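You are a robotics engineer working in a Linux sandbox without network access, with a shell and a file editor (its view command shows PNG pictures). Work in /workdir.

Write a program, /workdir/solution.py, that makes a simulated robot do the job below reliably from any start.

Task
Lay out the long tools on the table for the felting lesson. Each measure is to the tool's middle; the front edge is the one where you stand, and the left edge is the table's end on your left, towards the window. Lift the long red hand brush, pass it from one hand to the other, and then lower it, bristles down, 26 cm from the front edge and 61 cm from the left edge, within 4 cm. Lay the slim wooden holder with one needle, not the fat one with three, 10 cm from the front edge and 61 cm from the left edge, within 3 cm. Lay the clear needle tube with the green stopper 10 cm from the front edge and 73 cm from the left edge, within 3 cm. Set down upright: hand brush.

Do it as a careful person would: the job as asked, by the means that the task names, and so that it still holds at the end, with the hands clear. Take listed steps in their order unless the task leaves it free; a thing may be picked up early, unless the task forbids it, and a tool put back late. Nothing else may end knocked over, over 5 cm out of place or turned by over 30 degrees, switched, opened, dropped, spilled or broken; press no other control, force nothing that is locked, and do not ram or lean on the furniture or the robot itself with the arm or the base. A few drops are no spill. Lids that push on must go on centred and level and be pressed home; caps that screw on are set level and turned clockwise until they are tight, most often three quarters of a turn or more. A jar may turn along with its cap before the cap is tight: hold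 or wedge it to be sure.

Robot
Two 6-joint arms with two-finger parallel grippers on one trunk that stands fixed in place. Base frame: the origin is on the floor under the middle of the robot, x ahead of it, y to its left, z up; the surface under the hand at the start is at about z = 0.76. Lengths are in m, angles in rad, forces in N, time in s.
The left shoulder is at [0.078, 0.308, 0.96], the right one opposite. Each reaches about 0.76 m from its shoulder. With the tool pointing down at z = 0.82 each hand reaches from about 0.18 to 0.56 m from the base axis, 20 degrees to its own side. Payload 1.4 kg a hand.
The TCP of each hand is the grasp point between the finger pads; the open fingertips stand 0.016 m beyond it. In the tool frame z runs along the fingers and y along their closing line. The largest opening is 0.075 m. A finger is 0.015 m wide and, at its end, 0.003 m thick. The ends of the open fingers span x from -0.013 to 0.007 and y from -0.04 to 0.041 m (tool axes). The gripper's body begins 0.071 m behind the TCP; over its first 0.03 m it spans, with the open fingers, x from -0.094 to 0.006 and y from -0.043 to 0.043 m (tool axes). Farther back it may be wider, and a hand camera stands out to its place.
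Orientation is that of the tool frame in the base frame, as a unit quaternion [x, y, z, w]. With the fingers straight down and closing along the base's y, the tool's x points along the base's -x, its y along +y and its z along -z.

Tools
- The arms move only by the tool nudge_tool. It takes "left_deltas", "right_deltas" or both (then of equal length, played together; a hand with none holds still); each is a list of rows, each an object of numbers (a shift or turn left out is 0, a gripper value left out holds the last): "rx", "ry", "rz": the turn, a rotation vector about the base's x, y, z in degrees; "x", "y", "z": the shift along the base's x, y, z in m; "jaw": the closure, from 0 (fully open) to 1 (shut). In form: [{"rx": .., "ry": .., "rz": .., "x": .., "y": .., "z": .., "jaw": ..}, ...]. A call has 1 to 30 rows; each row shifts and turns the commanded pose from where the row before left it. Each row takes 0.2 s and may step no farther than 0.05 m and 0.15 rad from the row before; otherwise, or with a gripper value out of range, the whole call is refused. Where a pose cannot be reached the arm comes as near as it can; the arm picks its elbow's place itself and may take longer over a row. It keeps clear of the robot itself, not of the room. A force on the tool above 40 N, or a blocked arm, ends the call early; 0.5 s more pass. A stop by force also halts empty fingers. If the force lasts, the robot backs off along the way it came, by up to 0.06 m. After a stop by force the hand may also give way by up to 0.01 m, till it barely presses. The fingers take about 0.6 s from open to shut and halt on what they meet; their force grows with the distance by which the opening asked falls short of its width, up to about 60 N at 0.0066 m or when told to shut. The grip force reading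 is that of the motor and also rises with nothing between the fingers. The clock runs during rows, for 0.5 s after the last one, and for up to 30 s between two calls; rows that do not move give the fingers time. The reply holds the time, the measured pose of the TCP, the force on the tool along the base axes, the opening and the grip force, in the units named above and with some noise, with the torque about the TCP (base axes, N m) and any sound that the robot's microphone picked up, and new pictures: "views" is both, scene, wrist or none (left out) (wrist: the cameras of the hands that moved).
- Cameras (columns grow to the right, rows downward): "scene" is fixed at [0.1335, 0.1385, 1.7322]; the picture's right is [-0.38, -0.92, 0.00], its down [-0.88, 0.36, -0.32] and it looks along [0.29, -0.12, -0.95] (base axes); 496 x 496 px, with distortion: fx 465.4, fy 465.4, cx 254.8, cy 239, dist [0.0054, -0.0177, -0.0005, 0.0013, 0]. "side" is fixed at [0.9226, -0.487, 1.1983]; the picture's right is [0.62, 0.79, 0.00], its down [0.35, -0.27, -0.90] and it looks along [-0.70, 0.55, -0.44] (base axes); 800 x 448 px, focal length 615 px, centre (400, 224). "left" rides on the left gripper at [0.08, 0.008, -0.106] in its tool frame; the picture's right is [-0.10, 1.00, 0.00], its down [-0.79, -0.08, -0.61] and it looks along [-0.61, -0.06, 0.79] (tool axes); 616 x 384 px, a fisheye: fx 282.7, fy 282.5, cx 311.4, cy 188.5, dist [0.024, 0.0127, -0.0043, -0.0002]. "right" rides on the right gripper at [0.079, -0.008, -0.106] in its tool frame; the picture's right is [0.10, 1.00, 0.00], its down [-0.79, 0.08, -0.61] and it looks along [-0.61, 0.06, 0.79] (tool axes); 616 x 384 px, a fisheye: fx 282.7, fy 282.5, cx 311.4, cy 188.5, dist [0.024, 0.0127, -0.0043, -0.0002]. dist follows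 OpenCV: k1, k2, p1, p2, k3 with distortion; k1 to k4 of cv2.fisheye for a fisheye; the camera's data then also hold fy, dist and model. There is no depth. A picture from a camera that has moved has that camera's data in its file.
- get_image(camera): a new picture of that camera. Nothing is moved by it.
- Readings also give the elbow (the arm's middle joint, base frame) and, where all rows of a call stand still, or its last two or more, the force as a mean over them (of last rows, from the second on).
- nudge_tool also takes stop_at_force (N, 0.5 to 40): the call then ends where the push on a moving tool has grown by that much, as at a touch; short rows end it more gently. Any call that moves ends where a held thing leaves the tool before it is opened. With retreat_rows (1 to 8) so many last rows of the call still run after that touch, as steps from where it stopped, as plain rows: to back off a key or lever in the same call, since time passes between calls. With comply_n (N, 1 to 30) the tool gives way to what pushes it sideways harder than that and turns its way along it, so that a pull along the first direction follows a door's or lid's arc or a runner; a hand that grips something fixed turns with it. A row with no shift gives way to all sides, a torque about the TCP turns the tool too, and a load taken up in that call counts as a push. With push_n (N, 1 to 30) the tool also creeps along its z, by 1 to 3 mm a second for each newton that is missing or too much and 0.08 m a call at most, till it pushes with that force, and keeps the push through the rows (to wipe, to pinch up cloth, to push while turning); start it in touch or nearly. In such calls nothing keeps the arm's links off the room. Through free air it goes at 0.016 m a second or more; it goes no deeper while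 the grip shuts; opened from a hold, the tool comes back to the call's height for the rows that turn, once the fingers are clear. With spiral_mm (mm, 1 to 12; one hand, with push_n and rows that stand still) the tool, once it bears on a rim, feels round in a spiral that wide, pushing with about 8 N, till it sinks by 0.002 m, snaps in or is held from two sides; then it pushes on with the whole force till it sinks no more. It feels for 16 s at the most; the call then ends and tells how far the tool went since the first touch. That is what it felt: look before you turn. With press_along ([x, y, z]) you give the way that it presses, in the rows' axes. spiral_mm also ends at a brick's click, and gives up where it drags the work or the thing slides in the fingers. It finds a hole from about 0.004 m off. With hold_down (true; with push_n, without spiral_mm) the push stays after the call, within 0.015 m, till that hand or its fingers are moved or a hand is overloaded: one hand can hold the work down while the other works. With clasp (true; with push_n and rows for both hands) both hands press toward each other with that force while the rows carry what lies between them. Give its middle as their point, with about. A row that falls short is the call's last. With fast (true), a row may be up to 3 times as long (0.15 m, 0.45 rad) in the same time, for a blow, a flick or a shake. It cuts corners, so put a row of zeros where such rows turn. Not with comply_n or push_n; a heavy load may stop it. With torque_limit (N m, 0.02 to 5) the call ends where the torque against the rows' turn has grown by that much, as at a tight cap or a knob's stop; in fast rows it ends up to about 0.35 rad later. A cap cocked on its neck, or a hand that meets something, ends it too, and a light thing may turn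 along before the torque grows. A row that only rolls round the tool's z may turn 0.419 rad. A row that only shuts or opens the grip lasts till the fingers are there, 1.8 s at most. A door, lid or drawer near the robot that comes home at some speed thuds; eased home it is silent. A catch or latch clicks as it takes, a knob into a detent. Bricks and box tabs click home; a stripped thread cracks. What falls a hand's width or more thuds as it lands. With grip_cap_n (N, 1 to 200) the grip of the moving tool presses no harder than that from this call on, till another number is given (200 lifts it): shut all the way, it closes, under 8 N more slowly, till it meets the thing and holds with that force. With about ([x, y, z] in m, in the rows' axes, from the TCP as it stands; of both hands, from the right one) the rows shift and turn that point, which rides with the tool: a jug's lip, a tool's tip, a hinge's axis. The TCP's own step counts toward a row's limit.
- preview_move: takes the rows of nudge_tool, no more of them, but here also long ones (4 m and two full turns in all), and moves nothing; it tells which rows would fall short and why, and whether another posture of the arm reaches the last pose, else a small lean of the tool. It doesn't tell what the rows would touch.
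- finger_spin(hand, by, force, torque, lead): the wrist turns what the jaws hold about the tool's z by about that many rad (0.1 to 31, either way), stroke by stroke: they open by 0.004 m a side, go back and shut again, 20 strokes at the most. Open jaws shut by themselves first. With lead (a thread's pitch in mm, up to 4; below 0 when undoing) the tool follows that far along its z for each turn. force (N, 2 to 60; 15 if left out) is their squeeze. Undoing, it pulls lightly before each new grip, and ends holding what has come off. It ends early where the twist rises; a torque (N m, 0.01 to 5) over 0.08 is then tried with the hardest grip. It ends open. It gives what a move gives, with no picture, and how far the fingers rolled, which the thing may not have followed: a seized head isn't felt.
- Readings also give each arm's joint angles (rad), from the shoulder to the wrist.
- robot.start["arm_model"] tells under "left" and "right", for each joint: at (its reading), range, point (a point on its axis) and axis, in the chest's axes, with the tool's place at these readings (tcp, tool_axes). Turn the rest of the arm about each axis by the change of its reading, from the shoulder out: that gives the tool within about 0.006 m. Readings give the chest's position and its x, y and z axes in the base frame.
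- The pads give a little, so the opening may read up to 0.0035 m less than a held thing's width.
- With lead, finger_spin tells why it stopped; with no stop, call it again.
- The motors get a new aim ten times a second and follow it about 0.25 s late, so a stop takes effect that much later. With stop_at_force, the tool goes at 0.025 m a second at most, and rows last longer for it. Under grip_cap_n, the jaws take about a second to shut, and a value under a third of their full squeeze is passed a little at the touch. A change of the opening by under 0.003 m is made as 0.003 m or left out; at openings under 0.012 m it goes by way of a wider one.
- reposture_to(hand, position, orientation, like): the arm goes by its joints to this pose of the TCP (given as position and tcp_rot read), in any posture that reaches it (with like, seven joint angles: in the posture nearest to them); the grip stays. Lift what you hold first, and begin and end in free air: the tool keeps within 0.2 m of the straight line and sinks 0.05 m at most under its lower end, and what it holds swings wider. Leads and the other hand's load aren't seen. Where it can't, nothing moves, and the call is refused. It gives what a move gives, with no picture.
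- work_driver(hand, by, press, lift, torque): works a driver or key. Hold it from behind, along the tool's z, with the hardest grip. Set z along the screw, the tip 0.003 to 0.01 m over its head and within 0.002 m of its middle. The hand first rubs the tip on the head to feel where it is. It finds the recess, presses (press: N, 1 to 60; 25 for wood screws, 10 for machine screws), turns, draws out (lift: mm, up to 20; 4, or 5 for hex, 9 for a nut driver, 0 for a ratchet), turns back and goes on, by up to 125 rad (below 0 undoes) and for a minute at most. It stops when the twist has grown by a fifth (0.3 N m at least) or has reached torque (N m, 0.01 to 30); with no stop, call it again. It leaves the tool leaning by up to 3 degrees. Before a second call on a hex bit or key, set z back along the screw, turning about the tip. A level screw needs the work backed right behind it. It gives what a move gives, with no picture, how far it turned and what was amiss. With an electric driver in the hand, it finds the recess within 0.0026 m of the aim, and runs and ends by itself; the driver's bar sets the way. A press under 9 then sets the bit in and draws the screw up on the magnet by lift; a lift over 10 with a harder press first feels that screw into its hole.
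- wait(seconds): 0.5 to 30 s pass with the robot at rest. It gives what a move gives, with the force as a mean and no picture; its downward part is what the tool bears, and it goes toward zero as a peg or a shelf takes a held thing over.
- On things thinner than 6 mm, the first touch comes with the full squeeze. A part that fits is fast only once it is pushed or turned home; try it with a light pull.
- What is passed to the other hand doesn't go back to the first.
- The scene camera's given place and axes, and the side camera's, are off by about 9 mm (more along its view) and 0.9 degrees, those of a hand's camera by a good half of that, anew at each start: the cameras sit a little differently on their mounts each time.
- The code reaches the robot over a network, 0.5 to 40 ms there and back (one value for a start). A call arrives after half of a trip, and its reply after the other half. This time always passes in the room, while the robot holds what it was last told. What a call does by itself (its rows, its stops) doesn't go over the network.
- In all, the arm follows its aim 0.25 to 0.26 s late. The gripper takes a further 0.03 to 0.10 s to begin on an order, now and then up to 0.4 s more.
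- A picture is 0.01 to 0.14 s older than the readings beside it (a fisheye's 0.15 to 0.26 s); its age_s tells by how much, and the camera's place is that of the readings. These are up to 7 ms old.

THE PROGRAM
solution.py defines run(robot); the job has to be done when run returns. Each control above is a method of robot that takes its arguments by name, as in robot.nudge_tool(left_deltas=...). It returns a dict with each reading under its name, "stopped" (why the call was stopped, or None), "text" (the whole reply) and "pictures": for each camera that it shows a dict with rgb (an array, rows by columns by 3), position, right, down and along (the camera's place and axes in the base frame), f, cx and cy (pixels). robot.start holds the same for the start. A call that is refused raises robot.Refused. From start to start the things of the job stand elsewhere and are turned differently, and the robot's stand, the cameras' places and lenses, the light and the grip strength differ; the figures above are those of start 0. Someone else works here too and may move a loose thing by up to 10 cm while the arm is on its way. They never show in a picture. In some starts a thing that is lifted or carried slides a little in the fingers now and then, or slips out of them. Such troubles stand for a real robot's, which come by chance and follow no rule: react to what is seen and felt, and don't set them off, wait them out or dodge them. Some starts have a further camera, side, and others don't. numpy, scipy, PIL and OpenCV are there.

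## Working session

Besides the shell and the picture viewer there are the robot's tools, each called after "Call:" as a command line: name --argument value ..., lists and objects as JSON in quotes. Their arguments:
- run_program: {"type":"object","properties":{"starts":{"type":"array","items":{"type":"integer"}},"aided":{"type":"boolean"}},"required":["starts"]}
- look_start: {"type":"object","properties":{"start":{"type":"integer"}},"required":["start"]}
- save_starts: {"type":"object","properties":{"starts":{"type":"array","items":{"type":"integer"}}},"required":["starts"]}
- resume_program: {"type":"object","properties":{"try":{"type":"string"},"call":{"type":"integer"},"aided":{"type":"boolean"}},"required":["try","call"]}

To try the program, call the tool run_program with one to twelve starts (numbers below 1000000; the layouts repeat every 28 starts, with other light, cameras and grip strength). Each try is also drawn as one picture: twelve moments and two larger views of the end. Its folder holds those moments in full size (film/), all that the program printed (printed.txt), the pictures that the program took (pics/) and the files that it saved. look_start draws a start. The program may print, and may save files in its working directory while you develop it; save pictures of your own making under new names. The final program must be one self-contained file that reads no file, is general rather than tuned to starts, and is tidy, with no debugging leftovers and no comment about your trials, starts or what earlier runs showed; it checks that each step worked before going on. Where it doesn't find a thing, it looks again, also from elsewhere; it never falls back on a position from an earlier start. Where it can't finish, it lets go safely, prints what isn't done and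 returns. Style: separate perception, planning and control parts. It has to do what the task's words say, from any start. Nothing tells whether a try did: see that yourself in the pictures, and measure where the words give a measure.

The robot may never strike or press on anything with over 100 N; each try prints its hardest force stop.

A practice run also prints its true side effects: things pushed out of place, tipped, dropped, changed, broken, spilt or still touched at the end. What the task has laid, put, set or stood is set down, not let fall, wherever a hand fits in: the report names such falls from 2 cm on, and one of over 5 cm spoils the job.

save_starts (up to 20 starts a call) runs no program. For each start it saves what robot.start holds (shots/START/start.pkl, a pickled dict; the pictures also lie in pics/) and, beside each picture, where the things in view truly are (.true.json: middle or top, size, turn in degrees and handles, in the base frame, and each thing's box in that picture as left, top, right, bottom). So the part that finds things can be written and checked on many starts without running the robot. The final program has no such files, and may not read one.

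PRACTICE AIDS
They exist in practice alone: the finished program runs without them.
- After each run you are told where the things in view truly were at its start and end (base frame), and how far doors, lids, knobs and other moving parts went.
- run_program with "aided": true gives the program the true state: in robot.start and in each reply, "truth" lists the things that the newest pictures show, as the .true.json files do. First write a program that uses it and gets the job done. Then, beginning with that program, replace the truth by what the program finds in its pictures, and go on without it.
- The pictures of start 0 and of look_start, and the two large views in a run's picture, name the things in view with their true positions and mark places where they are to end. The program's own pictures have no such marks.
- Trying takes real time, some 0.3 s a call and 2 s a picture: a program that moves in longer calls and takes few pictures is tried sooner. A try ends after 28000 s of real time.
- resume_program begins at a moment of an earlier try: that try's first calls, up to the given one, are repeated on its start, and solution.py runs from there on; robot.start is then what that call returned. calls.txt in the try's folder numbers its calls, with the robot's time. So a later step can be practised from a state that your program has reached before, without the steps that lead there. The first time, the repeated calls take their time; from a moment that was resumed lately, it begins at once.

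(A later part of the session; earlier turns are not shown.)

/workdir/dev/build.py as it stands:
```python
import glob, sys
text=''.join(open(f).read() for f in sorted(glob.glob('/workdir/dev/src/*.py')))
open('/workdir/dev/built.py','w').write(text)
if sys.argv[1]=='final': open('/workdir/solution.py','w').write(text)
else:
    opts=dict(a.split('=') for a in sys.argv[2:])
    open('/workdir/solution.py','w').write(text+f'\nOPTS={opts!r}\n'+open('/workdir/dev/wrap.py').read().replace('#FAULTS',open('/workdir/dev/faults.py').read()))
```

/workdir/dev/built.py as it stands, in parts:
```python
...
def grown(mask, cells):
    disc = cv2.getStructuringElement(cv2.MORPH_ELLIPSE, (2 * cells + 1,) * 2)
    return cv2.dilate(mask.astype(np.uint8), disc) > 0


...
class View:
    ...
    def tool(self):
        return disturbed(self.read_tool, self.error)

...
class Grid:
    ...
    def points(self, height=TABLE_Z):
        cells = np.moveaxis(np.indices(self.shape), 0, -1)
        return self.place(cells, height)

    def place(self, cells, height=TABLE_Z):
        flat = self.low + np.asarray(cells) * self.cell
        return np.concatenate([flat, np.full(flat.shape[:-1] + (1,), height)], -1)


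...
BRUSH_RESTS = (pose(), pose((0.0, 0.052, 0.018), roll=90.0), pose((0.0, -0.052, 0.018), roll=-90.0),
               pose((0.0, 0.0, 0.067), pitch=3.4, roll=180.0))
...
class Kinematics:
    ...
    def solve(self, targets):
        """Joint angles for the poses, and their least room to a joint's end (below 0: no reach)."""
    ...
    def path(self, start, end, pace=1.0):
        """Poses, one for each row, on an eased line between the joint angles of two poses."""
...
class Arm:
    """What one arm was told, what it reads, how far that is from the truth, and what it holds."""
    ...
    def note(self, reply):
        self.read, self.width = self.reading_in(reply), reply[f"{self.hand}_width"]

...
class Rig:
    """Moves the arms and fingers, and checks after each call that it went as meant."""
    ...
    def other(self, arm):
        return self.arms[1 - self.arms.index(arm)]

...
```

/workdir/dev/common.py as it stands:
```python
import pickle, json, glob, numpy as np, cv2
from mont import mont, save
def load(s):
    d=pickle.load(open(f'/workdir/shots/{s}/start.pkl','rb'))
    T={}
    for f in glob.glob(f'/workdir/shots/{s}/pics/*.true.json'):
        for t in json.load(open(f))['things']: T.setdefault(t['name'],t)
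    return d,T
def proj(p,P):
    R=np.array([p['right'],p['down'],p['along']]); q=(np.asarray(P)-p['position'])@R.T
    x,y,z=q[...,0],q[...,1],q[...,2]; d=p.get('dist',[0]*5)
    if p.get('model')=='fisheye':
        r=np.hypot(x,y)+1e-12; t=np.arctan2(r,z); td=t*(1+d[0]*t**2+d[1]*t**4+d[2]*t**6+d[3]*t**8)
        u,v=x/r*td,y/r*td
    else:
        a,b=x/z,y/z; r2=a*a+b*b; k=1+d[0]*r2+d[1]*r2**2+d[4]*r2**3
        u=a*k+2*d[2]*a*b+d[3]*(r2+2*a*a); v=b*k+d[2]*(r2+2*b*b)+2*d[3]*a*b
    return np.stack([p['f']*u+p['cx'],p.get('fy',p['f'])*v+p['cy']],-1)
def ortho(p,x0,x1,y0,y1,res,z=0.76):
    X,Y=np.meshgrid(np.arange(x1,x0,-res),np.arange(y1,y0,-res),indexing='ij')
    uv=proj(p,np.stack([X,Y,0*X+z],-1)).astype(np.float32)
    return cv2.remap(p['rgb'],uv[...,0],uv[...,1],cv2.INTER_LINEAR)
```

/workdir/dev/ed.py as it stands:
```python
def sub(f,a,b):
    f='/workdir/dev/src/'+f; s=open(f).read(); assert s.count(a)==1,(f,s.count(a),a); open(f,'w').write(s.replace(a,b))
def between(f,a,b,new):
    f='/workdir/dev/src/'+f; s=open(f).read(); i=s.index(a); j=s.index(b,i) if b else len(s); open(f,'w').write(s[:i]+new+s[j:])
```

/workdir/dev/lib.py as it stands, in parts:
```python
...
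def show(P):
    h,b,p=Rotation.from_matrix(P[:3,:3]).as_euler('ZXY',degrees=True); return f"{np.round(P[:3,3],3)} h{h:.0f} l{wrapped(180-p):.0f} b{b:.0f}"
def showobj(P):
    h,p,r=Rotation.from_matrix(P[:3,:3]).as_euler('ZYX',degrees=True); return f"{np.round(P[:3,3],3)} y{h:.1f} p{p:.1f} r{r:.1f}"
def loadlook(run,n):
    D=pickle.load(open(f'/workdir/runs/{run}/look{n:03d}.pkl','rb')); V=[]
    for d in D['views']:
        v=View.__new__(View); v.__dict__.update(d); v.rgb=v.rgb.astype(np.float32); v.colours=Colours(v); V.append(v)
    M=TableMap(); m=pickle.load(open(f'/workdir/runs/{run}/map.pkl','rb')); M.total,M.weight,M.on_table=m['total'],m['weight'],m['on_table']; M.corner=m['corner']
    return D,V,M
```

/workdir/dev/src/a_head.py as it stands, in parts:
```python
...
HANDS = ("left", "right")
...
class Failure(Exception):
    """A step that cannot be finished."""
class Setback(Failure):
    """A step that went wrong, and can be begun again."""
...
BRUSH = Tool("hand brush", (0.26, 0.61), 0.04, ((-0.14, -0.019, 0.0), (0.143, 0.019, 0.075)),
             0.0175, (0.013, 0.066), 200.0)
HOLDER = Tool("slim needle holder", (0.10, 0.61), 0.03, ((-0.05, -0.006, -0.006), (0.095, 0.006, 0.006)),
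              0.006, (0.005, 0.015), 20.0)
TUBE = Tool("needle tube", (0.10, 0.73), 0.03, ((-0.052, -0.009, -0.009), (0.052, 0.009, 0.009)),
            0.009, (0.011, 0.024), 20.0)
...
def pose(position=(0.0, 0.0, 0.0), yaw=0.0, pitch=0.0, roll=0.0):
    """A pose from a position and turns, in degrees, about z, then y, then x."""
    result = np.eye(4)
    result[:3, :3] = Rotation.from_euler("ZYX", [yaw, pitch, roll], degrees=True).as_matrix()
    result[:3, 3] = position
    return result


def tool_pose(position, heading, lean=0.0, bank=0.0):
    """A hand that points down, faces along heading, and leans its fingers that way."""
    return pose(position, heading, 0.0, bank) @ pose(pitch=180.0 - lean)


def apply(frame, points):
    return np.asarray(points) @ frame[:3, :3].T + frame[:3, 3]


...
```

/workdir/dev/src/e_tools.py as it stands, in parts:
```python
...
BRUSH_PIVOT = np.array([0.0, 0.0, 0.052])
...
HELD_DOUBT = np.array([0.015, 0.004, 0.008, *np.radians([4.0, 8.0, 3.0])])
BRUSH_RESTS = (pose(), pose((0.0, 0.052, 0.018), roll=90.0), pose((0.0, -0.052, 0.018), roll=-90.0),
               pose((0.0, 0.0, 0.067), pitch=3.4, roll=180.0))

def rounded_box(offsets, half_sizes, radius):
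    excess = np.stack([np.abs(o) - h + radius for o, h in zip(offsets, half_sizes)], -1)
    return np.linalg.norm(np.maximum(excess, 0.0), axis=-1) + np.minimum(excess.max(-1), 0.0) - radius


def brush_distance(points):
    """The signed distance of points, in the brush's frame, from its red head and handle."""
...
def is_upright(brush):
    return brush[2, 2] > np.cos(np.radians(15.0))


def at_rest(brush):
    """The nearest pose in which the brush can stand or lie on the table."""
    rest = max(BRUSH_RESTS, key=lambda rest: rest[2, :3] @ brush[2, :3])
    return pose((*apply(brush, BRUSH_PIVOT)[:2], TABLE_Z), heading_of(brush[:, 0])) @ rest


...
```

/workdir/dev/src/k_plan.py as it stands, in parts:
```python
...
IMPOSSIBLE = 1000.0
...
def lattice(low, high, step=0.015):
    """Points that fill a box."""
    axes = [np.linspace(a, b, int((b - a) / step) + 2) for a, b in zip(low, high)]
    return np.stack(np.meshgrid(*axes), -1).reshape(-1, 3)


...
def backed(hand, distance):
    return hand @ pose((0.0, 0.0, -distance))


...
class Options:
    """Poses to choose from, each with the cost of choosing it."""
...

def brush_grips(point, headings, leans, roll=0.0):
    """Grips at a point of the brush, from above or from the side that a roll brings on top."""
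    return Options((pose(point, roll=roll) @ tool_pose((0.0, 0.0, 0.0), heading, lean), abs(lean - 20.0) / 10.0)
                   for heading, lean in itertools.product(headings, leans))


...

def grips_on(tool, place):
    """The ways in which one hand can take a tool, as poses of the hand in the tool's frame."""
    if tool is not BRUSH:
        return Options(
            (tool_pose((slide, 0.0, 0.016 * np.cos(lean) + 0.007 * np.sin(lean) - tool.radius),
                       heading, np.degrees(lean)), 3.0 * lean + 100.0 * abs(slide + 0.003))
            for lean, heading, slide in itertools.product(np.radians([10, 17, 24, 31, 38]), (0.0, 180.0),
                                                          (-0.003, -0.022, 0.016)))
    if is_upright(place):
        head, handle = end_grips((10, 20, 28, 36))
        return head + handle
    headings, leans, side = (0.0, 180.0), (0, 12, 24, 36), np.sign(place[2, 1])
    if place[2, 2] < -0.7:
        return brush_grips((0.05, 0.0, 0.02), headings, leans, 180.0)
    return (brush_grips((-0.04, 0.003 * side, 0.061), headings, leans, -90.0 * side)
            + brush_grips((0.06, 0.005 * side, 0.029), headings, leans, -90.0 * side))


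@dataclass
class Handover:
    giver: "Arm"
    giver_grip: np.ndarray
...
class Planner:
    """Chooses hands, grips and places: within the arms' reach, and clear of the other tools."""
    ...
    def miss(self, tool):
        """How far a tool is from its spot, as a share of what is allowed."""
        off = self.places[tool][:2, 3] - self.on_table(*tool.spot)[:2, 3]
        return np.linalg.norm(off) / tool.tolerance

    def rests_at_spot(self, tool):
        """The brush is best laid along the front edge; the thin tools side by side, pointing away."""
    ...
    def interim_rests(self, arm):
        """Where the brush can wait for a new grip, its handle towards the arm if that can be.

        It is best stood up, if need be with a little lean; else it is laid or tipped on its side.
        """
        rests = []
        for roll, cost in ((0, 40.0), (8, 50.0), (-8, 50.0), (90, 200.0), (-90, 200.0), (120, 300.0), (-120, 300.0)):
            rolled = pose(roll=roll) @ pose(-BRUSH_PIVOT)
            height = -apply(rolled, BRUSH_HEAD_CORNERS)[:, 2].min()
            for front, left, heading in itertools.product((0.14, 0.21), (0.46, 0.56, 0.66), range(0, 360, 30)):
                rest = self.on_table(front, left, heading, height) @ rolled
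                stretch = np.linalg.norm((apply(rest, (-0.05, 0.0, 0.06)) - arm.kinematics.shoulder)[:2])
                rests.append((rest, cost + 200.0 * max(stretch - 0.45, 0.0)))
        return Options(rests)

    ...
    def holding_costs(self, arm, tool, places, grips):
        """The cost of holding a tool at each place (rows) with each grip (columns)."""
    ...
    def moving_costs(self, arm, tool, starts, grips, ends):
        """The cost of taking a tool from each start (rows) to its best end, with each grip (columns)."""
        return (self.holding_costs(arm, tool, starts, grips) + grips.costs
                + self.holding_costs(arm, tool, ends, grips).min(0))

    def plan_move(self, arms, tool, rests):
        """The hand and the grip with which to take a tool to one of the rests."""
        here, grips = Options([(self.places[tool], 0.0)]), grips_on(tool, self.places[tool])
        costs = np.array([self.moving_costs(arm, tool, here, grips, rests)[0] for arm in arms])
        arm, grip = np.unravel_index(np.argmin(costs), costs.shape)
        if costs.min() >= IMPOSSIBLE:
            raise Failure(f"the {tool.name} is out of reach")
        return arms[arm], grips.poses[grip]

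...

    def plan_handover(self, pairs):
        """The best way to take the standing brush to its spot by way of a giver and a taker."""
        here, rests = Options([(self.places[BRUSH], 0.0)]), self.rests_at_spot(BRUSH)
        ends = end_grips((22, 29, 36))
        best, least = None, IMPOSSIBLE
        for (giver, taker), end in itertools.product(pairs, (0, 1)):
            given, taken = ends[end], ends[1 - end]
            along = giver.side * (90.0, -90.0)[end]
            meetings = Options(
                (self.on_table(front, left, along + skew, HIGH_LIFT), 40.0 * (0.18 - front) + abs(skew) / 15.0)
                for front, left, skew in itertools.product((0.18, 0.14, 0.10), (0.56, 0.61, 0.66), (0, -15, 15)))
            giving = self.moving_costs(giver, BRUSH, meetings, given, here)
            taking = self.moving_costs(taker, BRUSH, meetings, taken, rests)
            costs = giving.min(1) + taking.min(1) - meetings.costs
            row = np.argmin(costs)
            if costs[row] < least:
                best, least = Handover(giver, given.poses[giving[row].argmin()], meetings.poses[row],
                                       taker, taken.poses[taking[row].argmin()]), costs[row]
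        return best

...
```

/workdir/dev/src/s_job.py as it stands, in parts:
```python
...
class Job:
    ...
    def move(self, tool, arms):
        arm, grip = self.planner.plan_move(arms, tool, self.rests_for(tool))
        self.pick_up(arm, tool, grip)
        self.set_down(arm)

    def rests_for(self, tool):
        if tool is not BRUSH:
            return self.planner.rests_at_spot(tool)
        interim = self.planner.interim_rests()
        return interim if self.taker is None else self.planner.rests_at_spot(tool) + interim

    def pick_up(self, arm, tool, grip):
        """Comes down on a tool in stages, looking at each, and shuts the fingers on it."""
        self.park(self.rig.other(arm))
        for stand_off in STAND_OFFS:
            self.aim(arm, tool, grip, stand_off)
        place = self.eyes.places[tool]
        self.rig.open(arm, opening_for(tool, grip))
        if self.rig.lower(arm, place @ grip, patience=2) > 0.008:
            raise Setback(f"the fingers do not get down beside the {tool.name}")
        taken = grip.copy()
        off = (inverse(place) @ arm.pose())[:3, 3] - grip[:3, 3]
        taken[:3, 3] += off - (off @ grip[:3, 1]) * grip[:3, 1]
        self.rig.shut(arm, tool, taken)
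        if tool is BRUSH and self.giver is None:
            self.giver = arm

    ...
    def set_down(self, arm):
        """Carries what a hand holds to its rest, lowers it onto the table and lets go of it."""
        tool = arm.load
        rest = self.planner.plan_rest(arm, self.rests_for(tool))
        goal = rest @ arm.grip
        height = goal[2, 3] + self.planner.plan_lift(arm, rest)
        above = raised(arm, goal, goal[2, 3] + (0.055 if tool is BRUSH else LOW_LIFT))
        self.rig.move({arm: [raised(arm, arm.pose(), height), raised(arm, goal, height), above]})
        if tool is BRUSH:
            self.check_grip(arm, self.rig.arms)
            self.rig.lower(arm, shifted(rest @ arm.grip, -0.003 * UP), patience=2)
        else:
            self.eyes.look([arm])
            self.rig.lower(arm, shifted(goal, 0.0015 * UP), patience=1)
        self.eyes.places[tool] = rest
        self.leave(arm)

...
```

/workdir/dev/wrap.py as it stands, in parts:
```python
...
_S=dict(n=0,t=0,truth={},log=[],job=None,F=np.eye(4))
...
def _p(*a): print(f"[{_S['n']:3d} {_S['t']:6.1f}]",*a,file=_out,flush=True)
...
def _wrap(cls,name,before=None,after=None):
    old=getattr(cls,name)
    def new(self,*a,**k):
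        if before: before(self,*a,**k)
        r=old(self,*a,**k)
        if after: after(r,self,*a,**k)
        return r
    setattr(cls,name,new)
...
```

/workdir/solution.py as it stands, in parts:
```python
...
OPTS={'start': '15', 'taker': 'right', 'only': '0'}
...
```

```bash
cd /workdir/dev; python - <<'E'
from ed import *
between('k_plan.py','    def plan_move(self, arms, tool, rests):','    def plan_handover','''    def rests_for(self, arm, tool, passed):
        """Where a hand may put a tool: the brush may go to its spot only once it was passed."""
        if tool is not BRUSH:
            return self.rests_at_spot(tool)
        return self.interim_rests(arm) + self.rests_at_spot(tool) if passed else self.interim_rests(arm)

    def plan_move(self, arms, tool, passed):
        """The hand and the grip with which to move a tool."""
        here, grips = Options([(self.places[tool], 0.0)]), grips_on(tool, self.places[tool])
        costs = np.array([self.moving_costs(arm, tool, here, grips, self.rests_for(arm, tool, passed))[0]
                          for arm in arms])
        arm, grip = np.unravel_index(np.argmin(costs), costs.shape)
        if costs.min() >= IMPOSSIBLE:
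            raise Failure(f"the {tool.name} is out of reach")
        return arms[arm], grips.poses[grip]

    def plan_rest(self, arm, passed):
        """The rest that is best for what a hand holds, with the grip as it is now."""
        rests = self.rests_for(arm, arm.load, passed)
        costs = self.holding_costs(arm, arm.load, rests, Options([(arm.grip, 0.0)]))[:, 0]
        if costs.min() >= IMPOSSIBLE:
            raise Setback(f"the {arm.load.name} cannot be set down with this grip")
        return rests.poses[np.argmin(costs)]

''')
between('s_job.py','    def rests_for(self, tool):','    def pick_up','')
sub('s_job.py','self.planner.plan_move(arms, tool, self.rests_for(tool))','self.planner.plan_move(arms, tool, self.taker is not None)')
sub('s_job.py','self.planner.plan_rest(arm, self.rests_for(tool))','self.planner.plan_rest(arm, self.taker is not None)')
E
cat > t20.py <<'E'
from lib import *
d,T=load(0); arms=[Arm(d,h) for h in HANDS]
rng=np.random.default_rng(1)
for k in range(30):
    fx=rng.choice([.24,.29,.34]); ly=rng.choice([.66,.66,.61]); C=pose((fx,ly,0.76)); kind=1+k%3
    B=pose((rng.uniform(fx+.12,fx+0.27),ly-0.61+rng.uniform(-0.06,0.06),0.76),rng.choice([-90,90])+rng.normal()*25)@BRUSH_RESTS[kind]
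    P=Planner(C,{BRUSH:B,HOLDER:pose((fx+.09,ly-0.87,.766),-90),TUBE:pose((fx+.186,ly-0.86,.769))}); a=arms[k%2]
    print('--',a.hand,showobj(B))
    for step in range(5):
        t=time.time()
        try:
            _,g=P.plan_move([a],BRUSH,True); a.load,a.grip=BRUSH,g; r=P.plan_rest(a,True)
            print('    ',np.round(g[:3,3],2),show(P.places[BRUSH]@g),'->',show(r@g),showobj(r),round(time.time()-t,1))
            P.places[BRUSH]=at_rest(r)
            if is_upright(r) and P.miss(BRUSH)<.35: break
        except Failure as e: print('    ',e); break
E
python t20.py
```

```text
-- left [ 0.505 -0.013  0.778] y112.6 p0.0 r90.0
     [-0.04  0.    0.06] [ 0.576 -0.026  0.781] h-67 l36 b0 -> [0.464 0.179 0.823] h-30 l36 b82 [0.426 0.194 0.763] y150.0 p0.0 r8.0 0.9
     [0.08 0.   0.05] [0.365 0.238 0.813] h-30 l20 b0 -> [0.537 0.124 0.813] h-80 l20 b0 [0.55 0.05 0.76] y100.0 p0.0 r0.0 0.7
-- right [ 0.533 -0.019  0.778] y-80.9 p-0.0 r-90.0
     the hand brush is out of reach
-- left [0.473 0.055 0.827] y85.9 p3.4 r180.0
     [0.05 0.   0.02] [0.476 0.103 0.804] h-94 l27 b0 -> [0.323 0.201 0.795] h-30 l24 b60 [0.357 0.161 0.805] y150.0 p0.0 r120.0 0.5
     [-0.04  0.    0.06] [0.419 0.188 0.781] h-30 l24 b0 -> [0.399 0.064 0.823] h-60 l24 b82 [0.374 0.096 0.763] y120.0 p0.0 r8.0 0.9
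     [0.08 0.   0.05] [0.342 0.165 0.813] h-60 l20 b0 -> [0.5   0.125 0.813] h-90 l20 b0 [0.5  0.05 0.76] y90.0 p0.0 r0.0 0.7
-- right [ 0.48  -0.001  0.778] y-97.3 p0.0 r90.0
     [-0.04  0.    0.06] [0.424 0.047 0.781] h83 l12 b0 -> [ 0.448 -0.04   0.823] h-90 l12 b82 [0.443 0.    0.763] y90.0 p0.0 r8.0 0.9
     [-0.06  0.    0.06] [ 0.45  -0.055  0.824] h90 l20 b0 -> [ 0.49  -0.004  0.824] h80 l20 b0 [0.5  0.05 0.76] y80.0 p0.0 r0.0 0.7
-- left [0.455 0.052 0.778] y-57.6 p-0.0 r-90.0
     [-0.04 -0.    0.06] [0.486 0.119 0.781] h-58 l24 b0 -> [0.444 0.219 0.823] h-30 l24 b82 [0.476 0.194 0.763] y-30.0 p0.0 r-8.0 0.8
     [-0.06  0.    0.06] [0.432 0.228 0.824] h-30 l36 b0 -> [0.581 0.102 0.824] h-70 l36 b0 [0.6  0.05 0.76] y-70.0 p0.0 r0.0 0.8
-- right [0.504 0.077 0.827] y85.6 p3.4 r180.0
     the hand brush is out of reach
-- left [0.515 0.148 0.778] y-37.1 p0.0 r90.0
     [-0.04  0.    0.06] [0.447 0.123 0.781] h-37 l24 b0 -> [0.44  0.102 0.823] h-0 l24 b-82 [0.48  0.107 0.763] y0.0 p0.0 r8.0 0.9
     [-0.06  0.    0.06] [0.425 0.1   0.824] h-0 l36 b0 -> [0.581 0.102 0.824] h-70 l36 b0 [0.6  0.05 0.76] y-70.0 p0.0 r0.0 0.8
-- right [0.576 0.078 0.778] y106.2 p0.0 r-90.0
     the hand brush is out of reach
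-- left [0.489 0.045 0.827] y-87.3 p3.4 r180.0
     [0.05 0.   0.02] [ 0.492 -0.004  0.804] h-87 l21 b-0 -> [0.48  0.228 0.795] h-0 l24 b-60 [0.43  0.245 0.805] y0.0 p0.0 r120.0 0.5
     [-0.04  0.    0.06] [0.39  0.191 0.781] h-0 l24 b0 -> [0.46  0.102 0.823] h-0 l24 b-82 [0.5   0.107 0.763] y0.0 p0.0 r8.0 0.9
     [-0.06  0.    0.06] [0.445 0.1   0.824] h-0 l20 b0 -> [0.531 0.102 0.824] h-70 l20 b0 [0.55 0.05 0.76] y-70.0 p0.0 r0.0 0.7
-- right [ 0.401 -0.008  0.778] y66.4 p0.0 r90.0
     [-0.04  0.    0.06] [ 0.441 -0.069  0.781] h66 l12 b0 -> [ 0.429 -0.084  0.823] h60 l12 b-82 [ 0.444 -0.046  0.763] y60.0 p0.0 r8.0 0.8
     [-0.06  0.    0.06] [ 0.422 -0.098  0.824] h60 l20 b0 -> [ 0.5   -0.055  0.824] h90 l20 b0 [0.5  0.   0.76] y90.0 p0.0 r0.0 0.7
-- left [0.436 0.067 0.778] y-75.2 p0.0 r-90.0
     [-0.04 -0.    0.06] [0.485 0.121 0.781] h-75 l24 b0 -> [0.409 0.034 0.823] h-60 l24 b82 [ 0.424 -0.004  0.763] y-60.0 p0.0 r-8.0 0.9
     [-0.06  0.    0.06] [0.402 0.048 0.824] h-60 l20 b0 -> [0.531 0.102 0.824] h-70 l20 b0 [0.55 0.05 0.76] y-70.0 p0.0 r0.0 0.8
-- right [0.478 0.013 0.827] y108.3 p3.4 r180.0
     [0.05 0.   0.02] [0.463 0.059 0.804] h108 l33 b0 -> [0.409 0.049 0.795] h30 l36 b-60 [0.357 0.039 0.805] y30.0 p0.0 r120.0 0.5
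     [-0.04  0.    0.06] [ 0.35  -0.028  0.781] h30 l24 b0 -> [ 0.429 -0.034  0.823] h60 l24 b-82 [0.444 0.004 0.763] y60.0 p0.0 r8.0 0.9
     [-0.06  0.    0.06] [ 0.422 -0.048  0.824] h60 l20 b0 -> [ 0.49  -0.004  0.824] h80 l20 b0 [0.5  0.05 0.76] y80.0 p0.0 r0.0 0.7
-- left [0.37  0.093 0.778] y89.5 p0.0 r90.0
     [-0.04  0.    0.06] [0.431 0.053 0.781] h-91 l24 b0 -> [0.464 0.179 0.823] h-30 l24 b82 [0.426 0.194 0.763] y150.0 p0.0 r8.0 0.9
     [0.08 0.   0.05] [0.365 0.238 0.813] h-30 l20 b0 -> [0.537 0.124 0.813] h-80 l20 b0 [0.55 0.05 0.76] y100.0 p0.0 r0.0 0.7
-- right [ 0.449 -0.015  0.778] y-83.2 p0.0 r-90.0
     [-0.04 -0.    0.06] [0.505 0.032 0.781] h97 l24 b0 -> [0.444 0.019 0.823] h150 l24 b-82 [ 0.476 -0.006  0.763] y-30.0 p0.0 r-8.0 0.9
     [-0.06  0.    0.06] [0.432 0.028 0.824] h-30 l36 b0 -> [0.573 0.002 0.824] h60 l36 b0 [0.6  0.05 0.76] y60.0 p0.0 r0.0 0.7
-- left [ 0.485 -0.026  0.827] y-84.1 p3.4 r180.0
     [0.05 0.   0.02] [ 0.49  -0.075  0.804] h-84 l33 b-0 -> [0.43  0.178 0.795] h-0 l36 b-60 [0.38  0.195 0.805] y0.0 p0.0 r120.0 0.5
     [-0.04  0.    0.06] [0.34  0.141 0.781] h-0 l24 b0 -> [ 0.346 -0.029  0.823] h-30 l24 b-82 [ 0.384 -0.044  0.763] y-30.0 p0.0 r8.0 0.9
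     [-0.06  0.    0.06] [ 0.332 -0.023  0.824] h-30 l20 b0 -> [0.5   0.055 0.824] h-90 l20 b0 [0.5  0.   0.76] y-90.0 p0.0 r0.0 0.7
-- right [ 0.46  -0.068  0.778] y120.6 p0.0 r90.0
     [0.06 0.   0.03] [ 0.454 -0.002  0.783] h-59 l12 b0 -> [ 0.317 -0.04   0.783] h-30 l12 b0 [ 0.354 -0.095  0.778] y150.0 p0.0 r90.0 0.8
     [-0.04  0.    0.06] [ 0.419 -0.062  0.781] h-30 l12 b0 -> [ 0.42  -0.052  0.823] h-0 l12 b82 [ 0.38  -0.057  0.763] y180.0 p0.0 r8.0 0.9
     [0.08 0.   0.05] [ 0.305 -0.05   0.813] h-0 l20 b0 -> [ 0.5   -0.075  0.813] h90 l20 b0 [0.5  0.   0.76] y-90.0 p0.0 r0.0 0.7
-- left [0.521 0.031 0.778] y112.4 p-0.0 r-90.0
     [-0.04 -0.    0.06] [ 0.48  -0.03   0.781] h-68 l24 b0 -> [0.47  0.152 0.823] h-0 l24 b-82 [0.43  0.157 0.763] y180.0 p0.0 r-8.0 0.8
     [0.08 0.   0.05] [0.355 0.15  0.813] h-0 l20 b0 -> [0.524 0.07  0.813] h-70 l20 b0 [0.55 0.   0.76] y110.0 p0.0 r0.0 0.9
-- right [0.484 0.096 0.827] y78.9 p3.4 r180.0
     the hand brush is out of reach
-- left [ 0.427 -0.004  0.778] y112.1 p0.0 r90.0
     [-0.04  0.    0.06] [ 0.499 -0.018  0.781] h-68 l24 b0 -> [0.399 0.064 0.823] h-60 l24 b82 [0.374 0.096 0.763] y120.0 p0.0 r8.0 1.0
     [0.08 0.   0.05] [0.342 0.165 0.813] h-60 l20 b0 -> [0.5   0.125 0.813] h-90 l20 b0 [0.5  0.05 0.76] y90.0 p0.0 r0.0 0.8
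-- right [ 0.536 -0.005  0.778] y101.1 p0.0 r-90.0
     [-0.04 -0.    0.06] [ 0.484 -0.056  0.781] h101 l12 b0 -> [ 0.44  -0.052  0.823] h-0 l12 b82 [ 0.48  -0.057  0.763] y0.0 p0.0 r-8.0 1.6
     [-0.06  0.    0.06] [ 0.425 -0.05   0.824] h-0 l36 b0 -> [ 0.581 -0.052  0.824] h70 l36 b0 [0.6  0.   0.76] y70.0 p0.0 r0.0 0.9
-- left [ 0.387 -0.012  0.827] y83.5 p3.4 r180.0
     [0.05 0.   0.02] [0.392 0.036 0.804] h-96 l27 b0 -> [0.323 0.151 0.795] h-30 l24 b60 [0.357 0.111 0.805] y150.0 p0.0 r120.0 0.6
     [-0.04  0.    0.06] [0.419 0.138 0.781] h-30 l12 b0 -> [0.399 0.114 0.823] h-60 l12 b82 [0.374 0.146 0.763] y120.0 p0.0 r8.0 1.1
     [0.08 0.   0.05] [0.342 0.215 0.813] h-60 l20 b0 -> [0.5   0.075 0.813] h-90 l20 b0 [0.5  0.   0.76] y90.0 p0.0 r0.0 1.0
-- right [0.428 0.067 0.778] y-89.2 p0.0 r90.0
     [-0.04  0.    0.06] [0.366 0.106 0.781] h91 l12 b0 -> [ 0.448 -0.04   0.823] h-90 l12 b82 [0.443 0.    0.763] y90.0 p0.0 r8.0 0.9
     [-0.06  0.    0.06] [ 0.45  -0.055  0.824] h90 l20 b0 -> [ 0.49  -0.004  0.824] h80 l20 b0 [0.5  0.05 0.76] y80.0 p0.0 r0.0 0.9
-- left [ 0.51  -0.011  0.778] y86.9 p-0.0 r-90.0
     [-0.04 -0.    0.06] [ 0.447 -0.048  0.781] h-93 l24 b0 -> [0.42  0.152 0.823] h-0 l24 b-82 [0.38  0.157 0.763] y180.0 p0.0 r-8.0 0.9
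     [0.08 0.   0.05] [0.305 0.15  0.813] h-0 l20 b0 -> [0.5   0.075 0.813] h-90 l20 b0 [0.5  0.   0.76] y90.0 p0.0 r0.0 0.9
-- right [0.511 0.055 0.827] y68.1 p3.4 r180.0
     the hand brush is out of reach
-- left [ 0.548 -0.026  0.778] y-86.4 p-0.0 r90.0
     [-0.04  0.    0.06] [0.485 0.01  0.781] h-86 l24 b0 -> [0.44  0.152 0.823] h-0 l24 b-82 [0.48  0.157 0.763] y0.0 p0.0 r8.0 1.1
     [-0.06  0.    0.06] [0.425 0.15  0.824] h-0 l36 b0 -> [0.581 0.052 0.824] h-70 l36 b0 [0.6  0.   0.76] y-70.0 p0.0 r0.0 0.8
-- right [ 0.517 -0.044  0.778] y90.3 p0.0 r-90.0
     [-0.04 -0.    0.06] [ 0.456 -0.085  0.781] h90 l24 b0 -> [0.346 0.029 0.823] h30 l24 b82 [0.384 0.044 0.763] y30.0 p0.0 r-8.0 0.8
     [-0.06  0.    0.06] [0.332 0.022 0.824] h30 l20 b0 -> [ 0.5   -0.055  0.824] h90 l20 b0 [0.5  0.   0.76] y90.0 p0.0 r0.0 0.8
-- left [0.46  0.045 0.827] y-51.9 p3.4 r180.0
     [0.05 0.   0.02] [0.49  0.006 0.804] h-52 l21 b-0 -> [0.43  0.228 0.795] h-0 l24 b-60 [0.38  0.245 0.805] y0.0 p0.0 r120.0 0.5
     [-0.04  0.    0.06] [0.34  0.191 0.781] h-0 l12 b0 -> [0.41  0.102 0.823] h-0 l12 b-82 [0.45  0.107 0.763] y0.0 p0.0 r8.0 1.1
     [-0.06  0.    0.06] [0.395 0.1   0.824] h-0 l20 b0 -> [0.5   0.105 0.824] h-90 l20 b0 [0.5  0.05 0.76] y-90.0 p0.0 r0.0 0.9
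-- right [ 0.442 -0.053  0.778] y153.7 p0.0 r90.0
     [-0.04  0.    0.06] [ 0.505 -0.016  0.781] h-26 l24 b0 -> [ 0.47  -0.052  0.823] h-0 l24 b82 [ 0.43  -0.057  0.763] y180.0 p0.0 r8.0 0.9
     [0.08 0.   0.05] [ 0.355 -0.05   0.813] h-0 l20 b0 -> [ 0.524 -0.07   0.813] h70 l20 b0 [0.55 0.   0.76] y-110.0 p0.0 r0.0 0.8
-- left [0.34  0.035 0.778] y-102.7 p0.0 r-90.0
     [-0.04 -0.    0.06] [0.408 0.061 0.781] h-103 l24 b0 -> [0.429 0.034 0.823] h-60 l24 b82 [ 0.444 -0.004  0.763] y-60.0 p0.0 r-8.0 0.9
     [-0.06  0.    0.06] [0.422 0.048 0.824] h-60 l20 b0 -> [0.5   0.105 0.824] h-90 l20 b0 [0.5  0.05 0.76] y-90.0 p0.0 r0.0 0.8
-- right [0.506 0.033 0.827] y96.9 p3.4 r180.0
     the hand brush is out of reach
```

```bash
cd /workdir/dev; python - <<'E'
from ed import *
between('k_plan.py','def brush_grips(','def grips_on','''def brush_grips(points, headings, leans, roll=0.0):
    """Grips at points of the brush, the first of them best, from above or from a roll around it."""
    return Options((pose(point, roll=roll) @ tool_pose((0.0, 0.0, 0.0), heading, lean),
                    abs(lean - 20.0) / 10.0 + 100.0 * abs(point[0] - points[0][0]))
                   for point, heading, lean in itertools.product(points, headings, leans))


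def end_grips(leans):
    """The grips on the standing brush's head and those on its handle, each facing the other end."""
    return brush_grips([(0.075, 0.0, 0.053)], [180.0], leans), brush_grips([(-0.055, 0.0, 0.064)], [0.0], leans)


''')
between('k_plan.py','    headings, leans, side =','\n\n@dataclass','''    headings, leans, side = (0.0, 180.0), (10, 24, 38), np.sign(place[2, 1])
    if place[2, 2] < -0.7:
        return brush_grips([(x, 0.0, 0.02) for x in (0.045, 0.005, 0.11)], headings, leans, 180.0)
    handle = [(x, 0.003 * side, 0.061) for x in (-0.04, -0.075)]
    across = [(x, 0.005 * side, 0.029) for x in (0.045, 0.005, 0.11)]
    return brush_grips(handle + across, headings, leans, -90.0 * side)
''')
sub('k_plan.py','(0.14, 0.21), (0.46','(0.14, 0.19), (0.46')
E
python t20.py | grep -B1 "out of reach"; python t20.py | awk '{print $NF}' | sort -n | tail -2
cat > faults.py <<'E'
import hashlib
def _install(robot):
    seed=int(hashlib.md5(repr(robot.start['left_position']).encode()).hexdigest(),16)%2**31
    rng=np.random.default_rng(seed+int(OPTS.get('seed',0)))
    kinds=OPTS['fault'].split(',')
    _S['fault']=dict(kind=kinds[rng.integers(len(kinds))],share=rng.uniform(0.15,0.95),done=False); _p('FAULT planned',_S['fault'])
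if 'fault' in OPTS:
    _wrap(Job,'__init__',before=lambda j,robot:_install(robot))
    _oldsend=Rig.send
    def _send(self,rows,**o):
        f=_S['fault']; job=_S['job']
        for arm,r in rows.items():
            if f['done'] or arm.load is None or len(r)<8 or job.rig.other(arm).load is not None: continue
            kind={HOLDER:'holder',TUBE:'tube',BRUSH:'taker' if job.taker is not None else 'giver'}[arm.load]
            if kind==f['kind']:
                f['done']=True; k=max(int(f['share']*len(r))-2,1); w=arm.width
                r=[dict(x) for x in r[:k+2]]; r[k]['jaw']=max(0.0,1-(w+0.025)/0.075)
                _p('FAULT drop',kind,'row',k)
                rep=self.robot.nudge_tool(**{arm.hand+'_deltas':r})
                _p('FAULT at',rep[arm.hand+'_position'])
                if kind in('holder','tube') or True:
                    self.robot.nudge_tool(**{arm.hand+'_deltas':[{'x':0.0}]*3})
                    rep=self.robot.nudge_tool(**{arm.hand+'_deltas':[{'jaw':1.0}]})
                for a in self.arms: a.note(rep)
                arm.command=arm.read
                return _oldsend(self,{arm:[{'x':0.0}]})
        return _oldsend(self,rows,**o)
    Rig.send=_send
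E
cd ..; python dev/build.py dev fault=giver,taker only=0
```

```text
-- right [ 0.533 -0.019  0.778] y-80.9 p-0.0 r-90.0
     the hand brush is out of reach
--
-- right [0.504 0.077 0.827] y85.6 p3.4 r180.0
     the hand brush is out of reach
--
-- right [0.576 0.078 0.778] y106.2 p0.0 r-90.0
     the hand brush is out of reach
--
-- right [0.484 0.096 0.827] y78.9 p3.4 r180.0
     the hand brush is out of reach
--
-- right [0.511 0.055 0.827] y68.1 p3.4 r180.0
     the hand brush is out of reach
--
-- right [0.506 0.033 0.827] y96.9 p3.4 r180.0
     the hand brush is out of reach
1.6
1.6
```

```bash
cd /workdir/dev; cat > t22.py <<'E'
from lib import *
d,T=load(0); arms=[Arm(d,h) for h in HANDS]; a=arms[1]
print(a.kinematics.limits)
for B in (pose((0.506,0.033,0.76),96.9)@BRUSH_RESTS[3],pose((0.533+0.05,-0.019+0.008,0.76),-80.9)@BRUSH_RESTS[2]):
    g=grips_on(BRUSH,B); H=B@g.poses
    ang,room=a.kinematics.solve(H); r2=a.kinematics.room(backed(H,0.045))
    for h,q,r,rr in zip(H,ang,room,r2):
        if r>-0.3: print(show(h),np.round(q,2),round(r,2),round(rr,2))
    print()
E
python t22.py
```

```text
[[-2.583  3.019]
 [-1.536  2.059]
 [ 0.035  3.054]
 [-1.536  1.536]
 [ 0.035  3.107]
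 [-2.059  2.059]]
[0.501 0.076 0.804] h97 l35 b-0 [ 0.62  1.3   0.49  1.03  1.05 -0.99] -0.0 0.03
[0.506 0.037 0.807] h97 l35 b-0 [ 0.55  1.15  0.78  0.93  1.03 -1.06] 0.11 0.12
```

```bash
cd /workdir/dev; cat lib.py; cat > t23.py <<'E'
from lib import *
import sys
ims=[]
for spec in sys.argv[1:]:
    run,n=spec.split(':'); L=loadlook(run,int(n)); views=L['views'] if isinstance(L,dict) else L[0]
    for v in views:
        c=v.colours
        if c.red.sum()<150: continue
        lab,_=ndimage.label(grown(c.red,12)); big=lab==np.argmax(np.bincount(lab[c.red]))
        ys,xs=np.nonzero(big); y0,y1,x0,x1=max(ys.min()-25,0),ys.max()+25,max(xs.min()-25,0),xs.max()+25
        a=v.rgb.astype(np.uint8)[y0:y1,x0:x1]
        raw=((np.abs(c.redness)<0.14)&(np.abs(c.yellowness)<0.15)&(c.redness+c.yellowness>-0.2)&(c.brightness>-0.95))
        m=np.stack([c.red*255,raw*160,c.dark*255],-1).astype(np.uint8)[y0:y1,x0:x1]
        s=300/max(a.shape[:2]); t=np.zeros((600,300,3),np.uint8)
        for k,i in enumerate((a,m)):
            i=cv2.resize(i,None,fx=s,fy=s,interpolation=cv2.INTER_AREA if s<1 else cv2.INTER_NEAREST)[:300,:300]; t[300*k:300*k+i.shape[0],:i.shape[1]]=i
        ims.append(t)
ims+= [np.zeros_like(ims[0])]*(-len(ims)%5)
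cv2.imwrite('m1.png',np.vstack([np.hstack(ims[i:i+5]) for i in range(0,len(ims),5)])[...,::-1])
E
python t23.py 016_start15:9 016_start15:42 016_start15:44 016_start15:51
```

```text
import glob, time
from common import *
for f in sorted(glob.glob('/workdir/dev/src/*.py')): exec(compile(open(f).read(),f,'exec'))
np.set_printoptions(precision=3,suppress=True,linewidth=200)
def rd(r,h):
    P=pose(r[h+'_position']); P[:3,:3]=Rotation.from_quat(r[h+'_tcp_rot']).as_matrix(); return P
def mkview(r,c): return View(r['pictures'][c], rd(r,c) if c in HANDS else None)
def fmt(e): return f"{np.round(e[:3]*1000,1)} {np.round(np.degrees(e[3:]),1)}"
def top(im): return np.ascontiguousarray(im[::-1,::-1])
def show(P):
    h,b,p=Rotation.from_matrix(P[:3,:3]).as_euler('ZXY',degrees=True); return f"{np.round(P[:3,3],3)} h{h:.0f} l{wrapped(180-p):.0f} b{b:.0f}"
def showobj(P):
    h,p,r=Rotation.from_matrix(P[:3,:3]).as_euler('ZYX',degrees=True); return f"{np.round(P[:3,3],3)} y{h:.1f} p{p:.1f} r{r:.1f}"
def loadlook(run,n):
    D=pickle.load(open(f'/workdir/runs/{run}/look{n:03d}.pkl','rb')); V=[]
    for d in D['views']:
        v=View.__new__(View); v.__dict__.update(d); v.rgb=v.rgb.astype(np.float32); v.colours=Colours(v); V.append(v)
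    M=TableMap(); m=pickle.load(open(f'/workdir/runs/{run}/map.pkl','rb')); M.total,M.weight,M.on_table=m['total'],m['weight'],m['on_table']; M.corner=m['corner']
    return D,V,MTraceback (most recent call last):
  File "/workdir/dev/t23.py", line 7, in <module>
    c=v.colours
      ^^^^^^^^^
AttributeError: 'str' object has no attribute 'colours'
```

View /workdir/dev/m1.png

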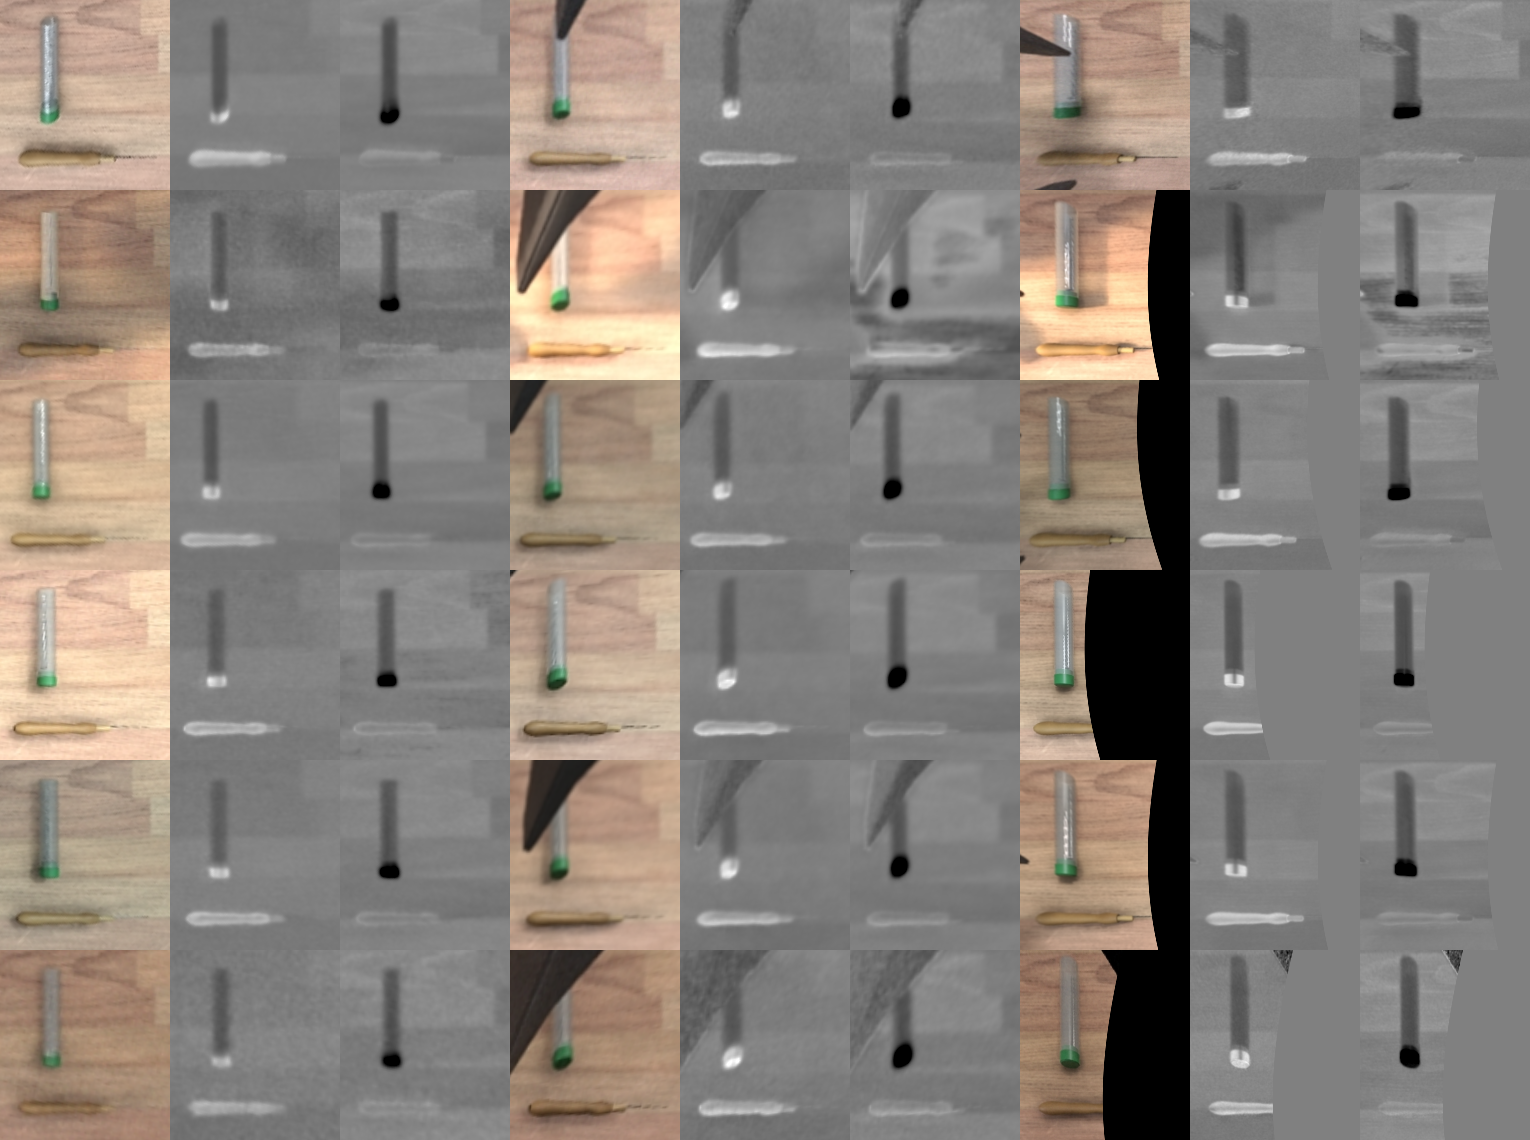

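```bash
cd /workdir/dev; sed -i "s/views=L\['views'\] if isinstance(L,dict) else L\[0\]/views=L[1]/" t23.py; python t23.py 016_start15:9 016_start15:42 016_start15:44 016_start15:51 && echo ok
```

```text
ok
```

View /workdir/dev/m1.png

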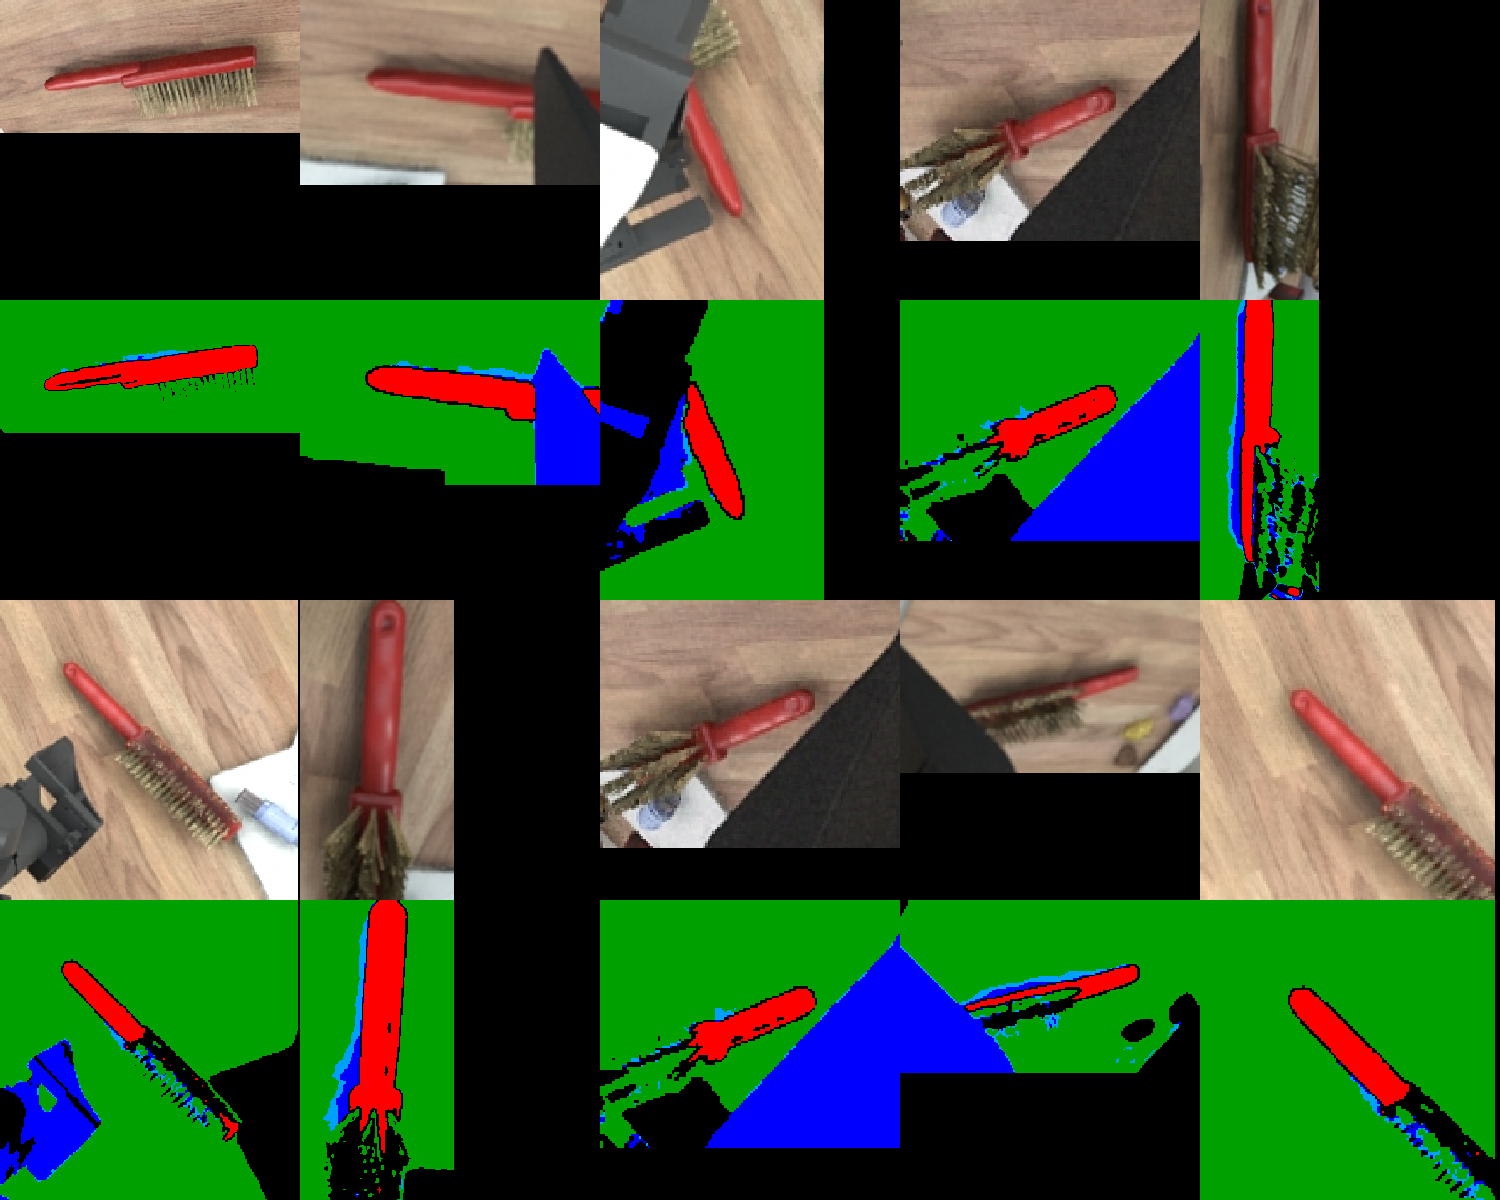

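```bash
cd /workdir/dev; python - <<'E'
from ed import *
sub('k_plan.py','(10, 24, 38), np.sign','(10, 22, 34), np.sign')
between('e_tools.py','BRUSH_RESTS = (','\n\ndef rounded_box','''BRUSH_RESTS = tuple(  # on its bristles, on either side, on either edge of its back, and on its back
    pose((0.0, 0.0, height), pitch=pitch, roll=roll) @ pose(-BRUSH_PIVOT) for height, pitch, roll in (
        (0.052, 0.0, 0.0), (0.018, 0.0, 90.0), (0.018, 0.0, -90.0),
        (0.017, 2.3, 150.0), (0.017, 2.3, -150.0), (0.015, 3.4, 180.0)))
''')
E
python - <<'E'
import sys; sys.path.insert(0,'/workdir/dev')
from lib import *
for R in BRUSH_RESTS:
    P=lattice((-.145,-.02,0.03),(.145,.02,.08),0.001); P=P[brush_distance(P)<0]; W=apply(R,P)
    print(showobj(R), W[P[:,0]<-0.1,2].min().round(4), W[P[:,0]>0.08,2].min().round(4))
E
python t20.py | grep -B1 "out of reach"; cd ..; python dev/build.py dev fault=giver,taker only=0
```

```text
[0. 0. 0.] y0.0 p0.0 r0.0 0.0565 0.0457
[0.    0.052 0.018] y0.0 p0.0 r90.0 0.0078 0.0009
[ 0.    -0.052  0.018] y0.0 p0.0 r-90.0 0.0078 0.0009
[0.002 0.026 0.062] y0.0 p2.3 r150.0 0.0002 0.0001
[ 0.002 -0.026  0.062] y0.0 p2.3 r-150.0 0.0002 0.0001
[0.003 0.    0.067] y0.0 p3.4 r180.0 -0.0004 0.0003
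-- right [ 0.533 -0.019  0.778] y-80.9 p-0.0 r-90.0
     the hand brush is out of reach
--
-- right [0.576 0.078 0.778] y106.2 p0.0 r-90.0
     the hand brush is out of reach
-- left [0.515 0.045 0.822] y-87.3 p2.3 r150.0
     the hand brush is out of reach
--
-- left [ 0.511 -0.025  0.822] y-84.1 p2.3 r150.0
     the hand brush is out of reach
```

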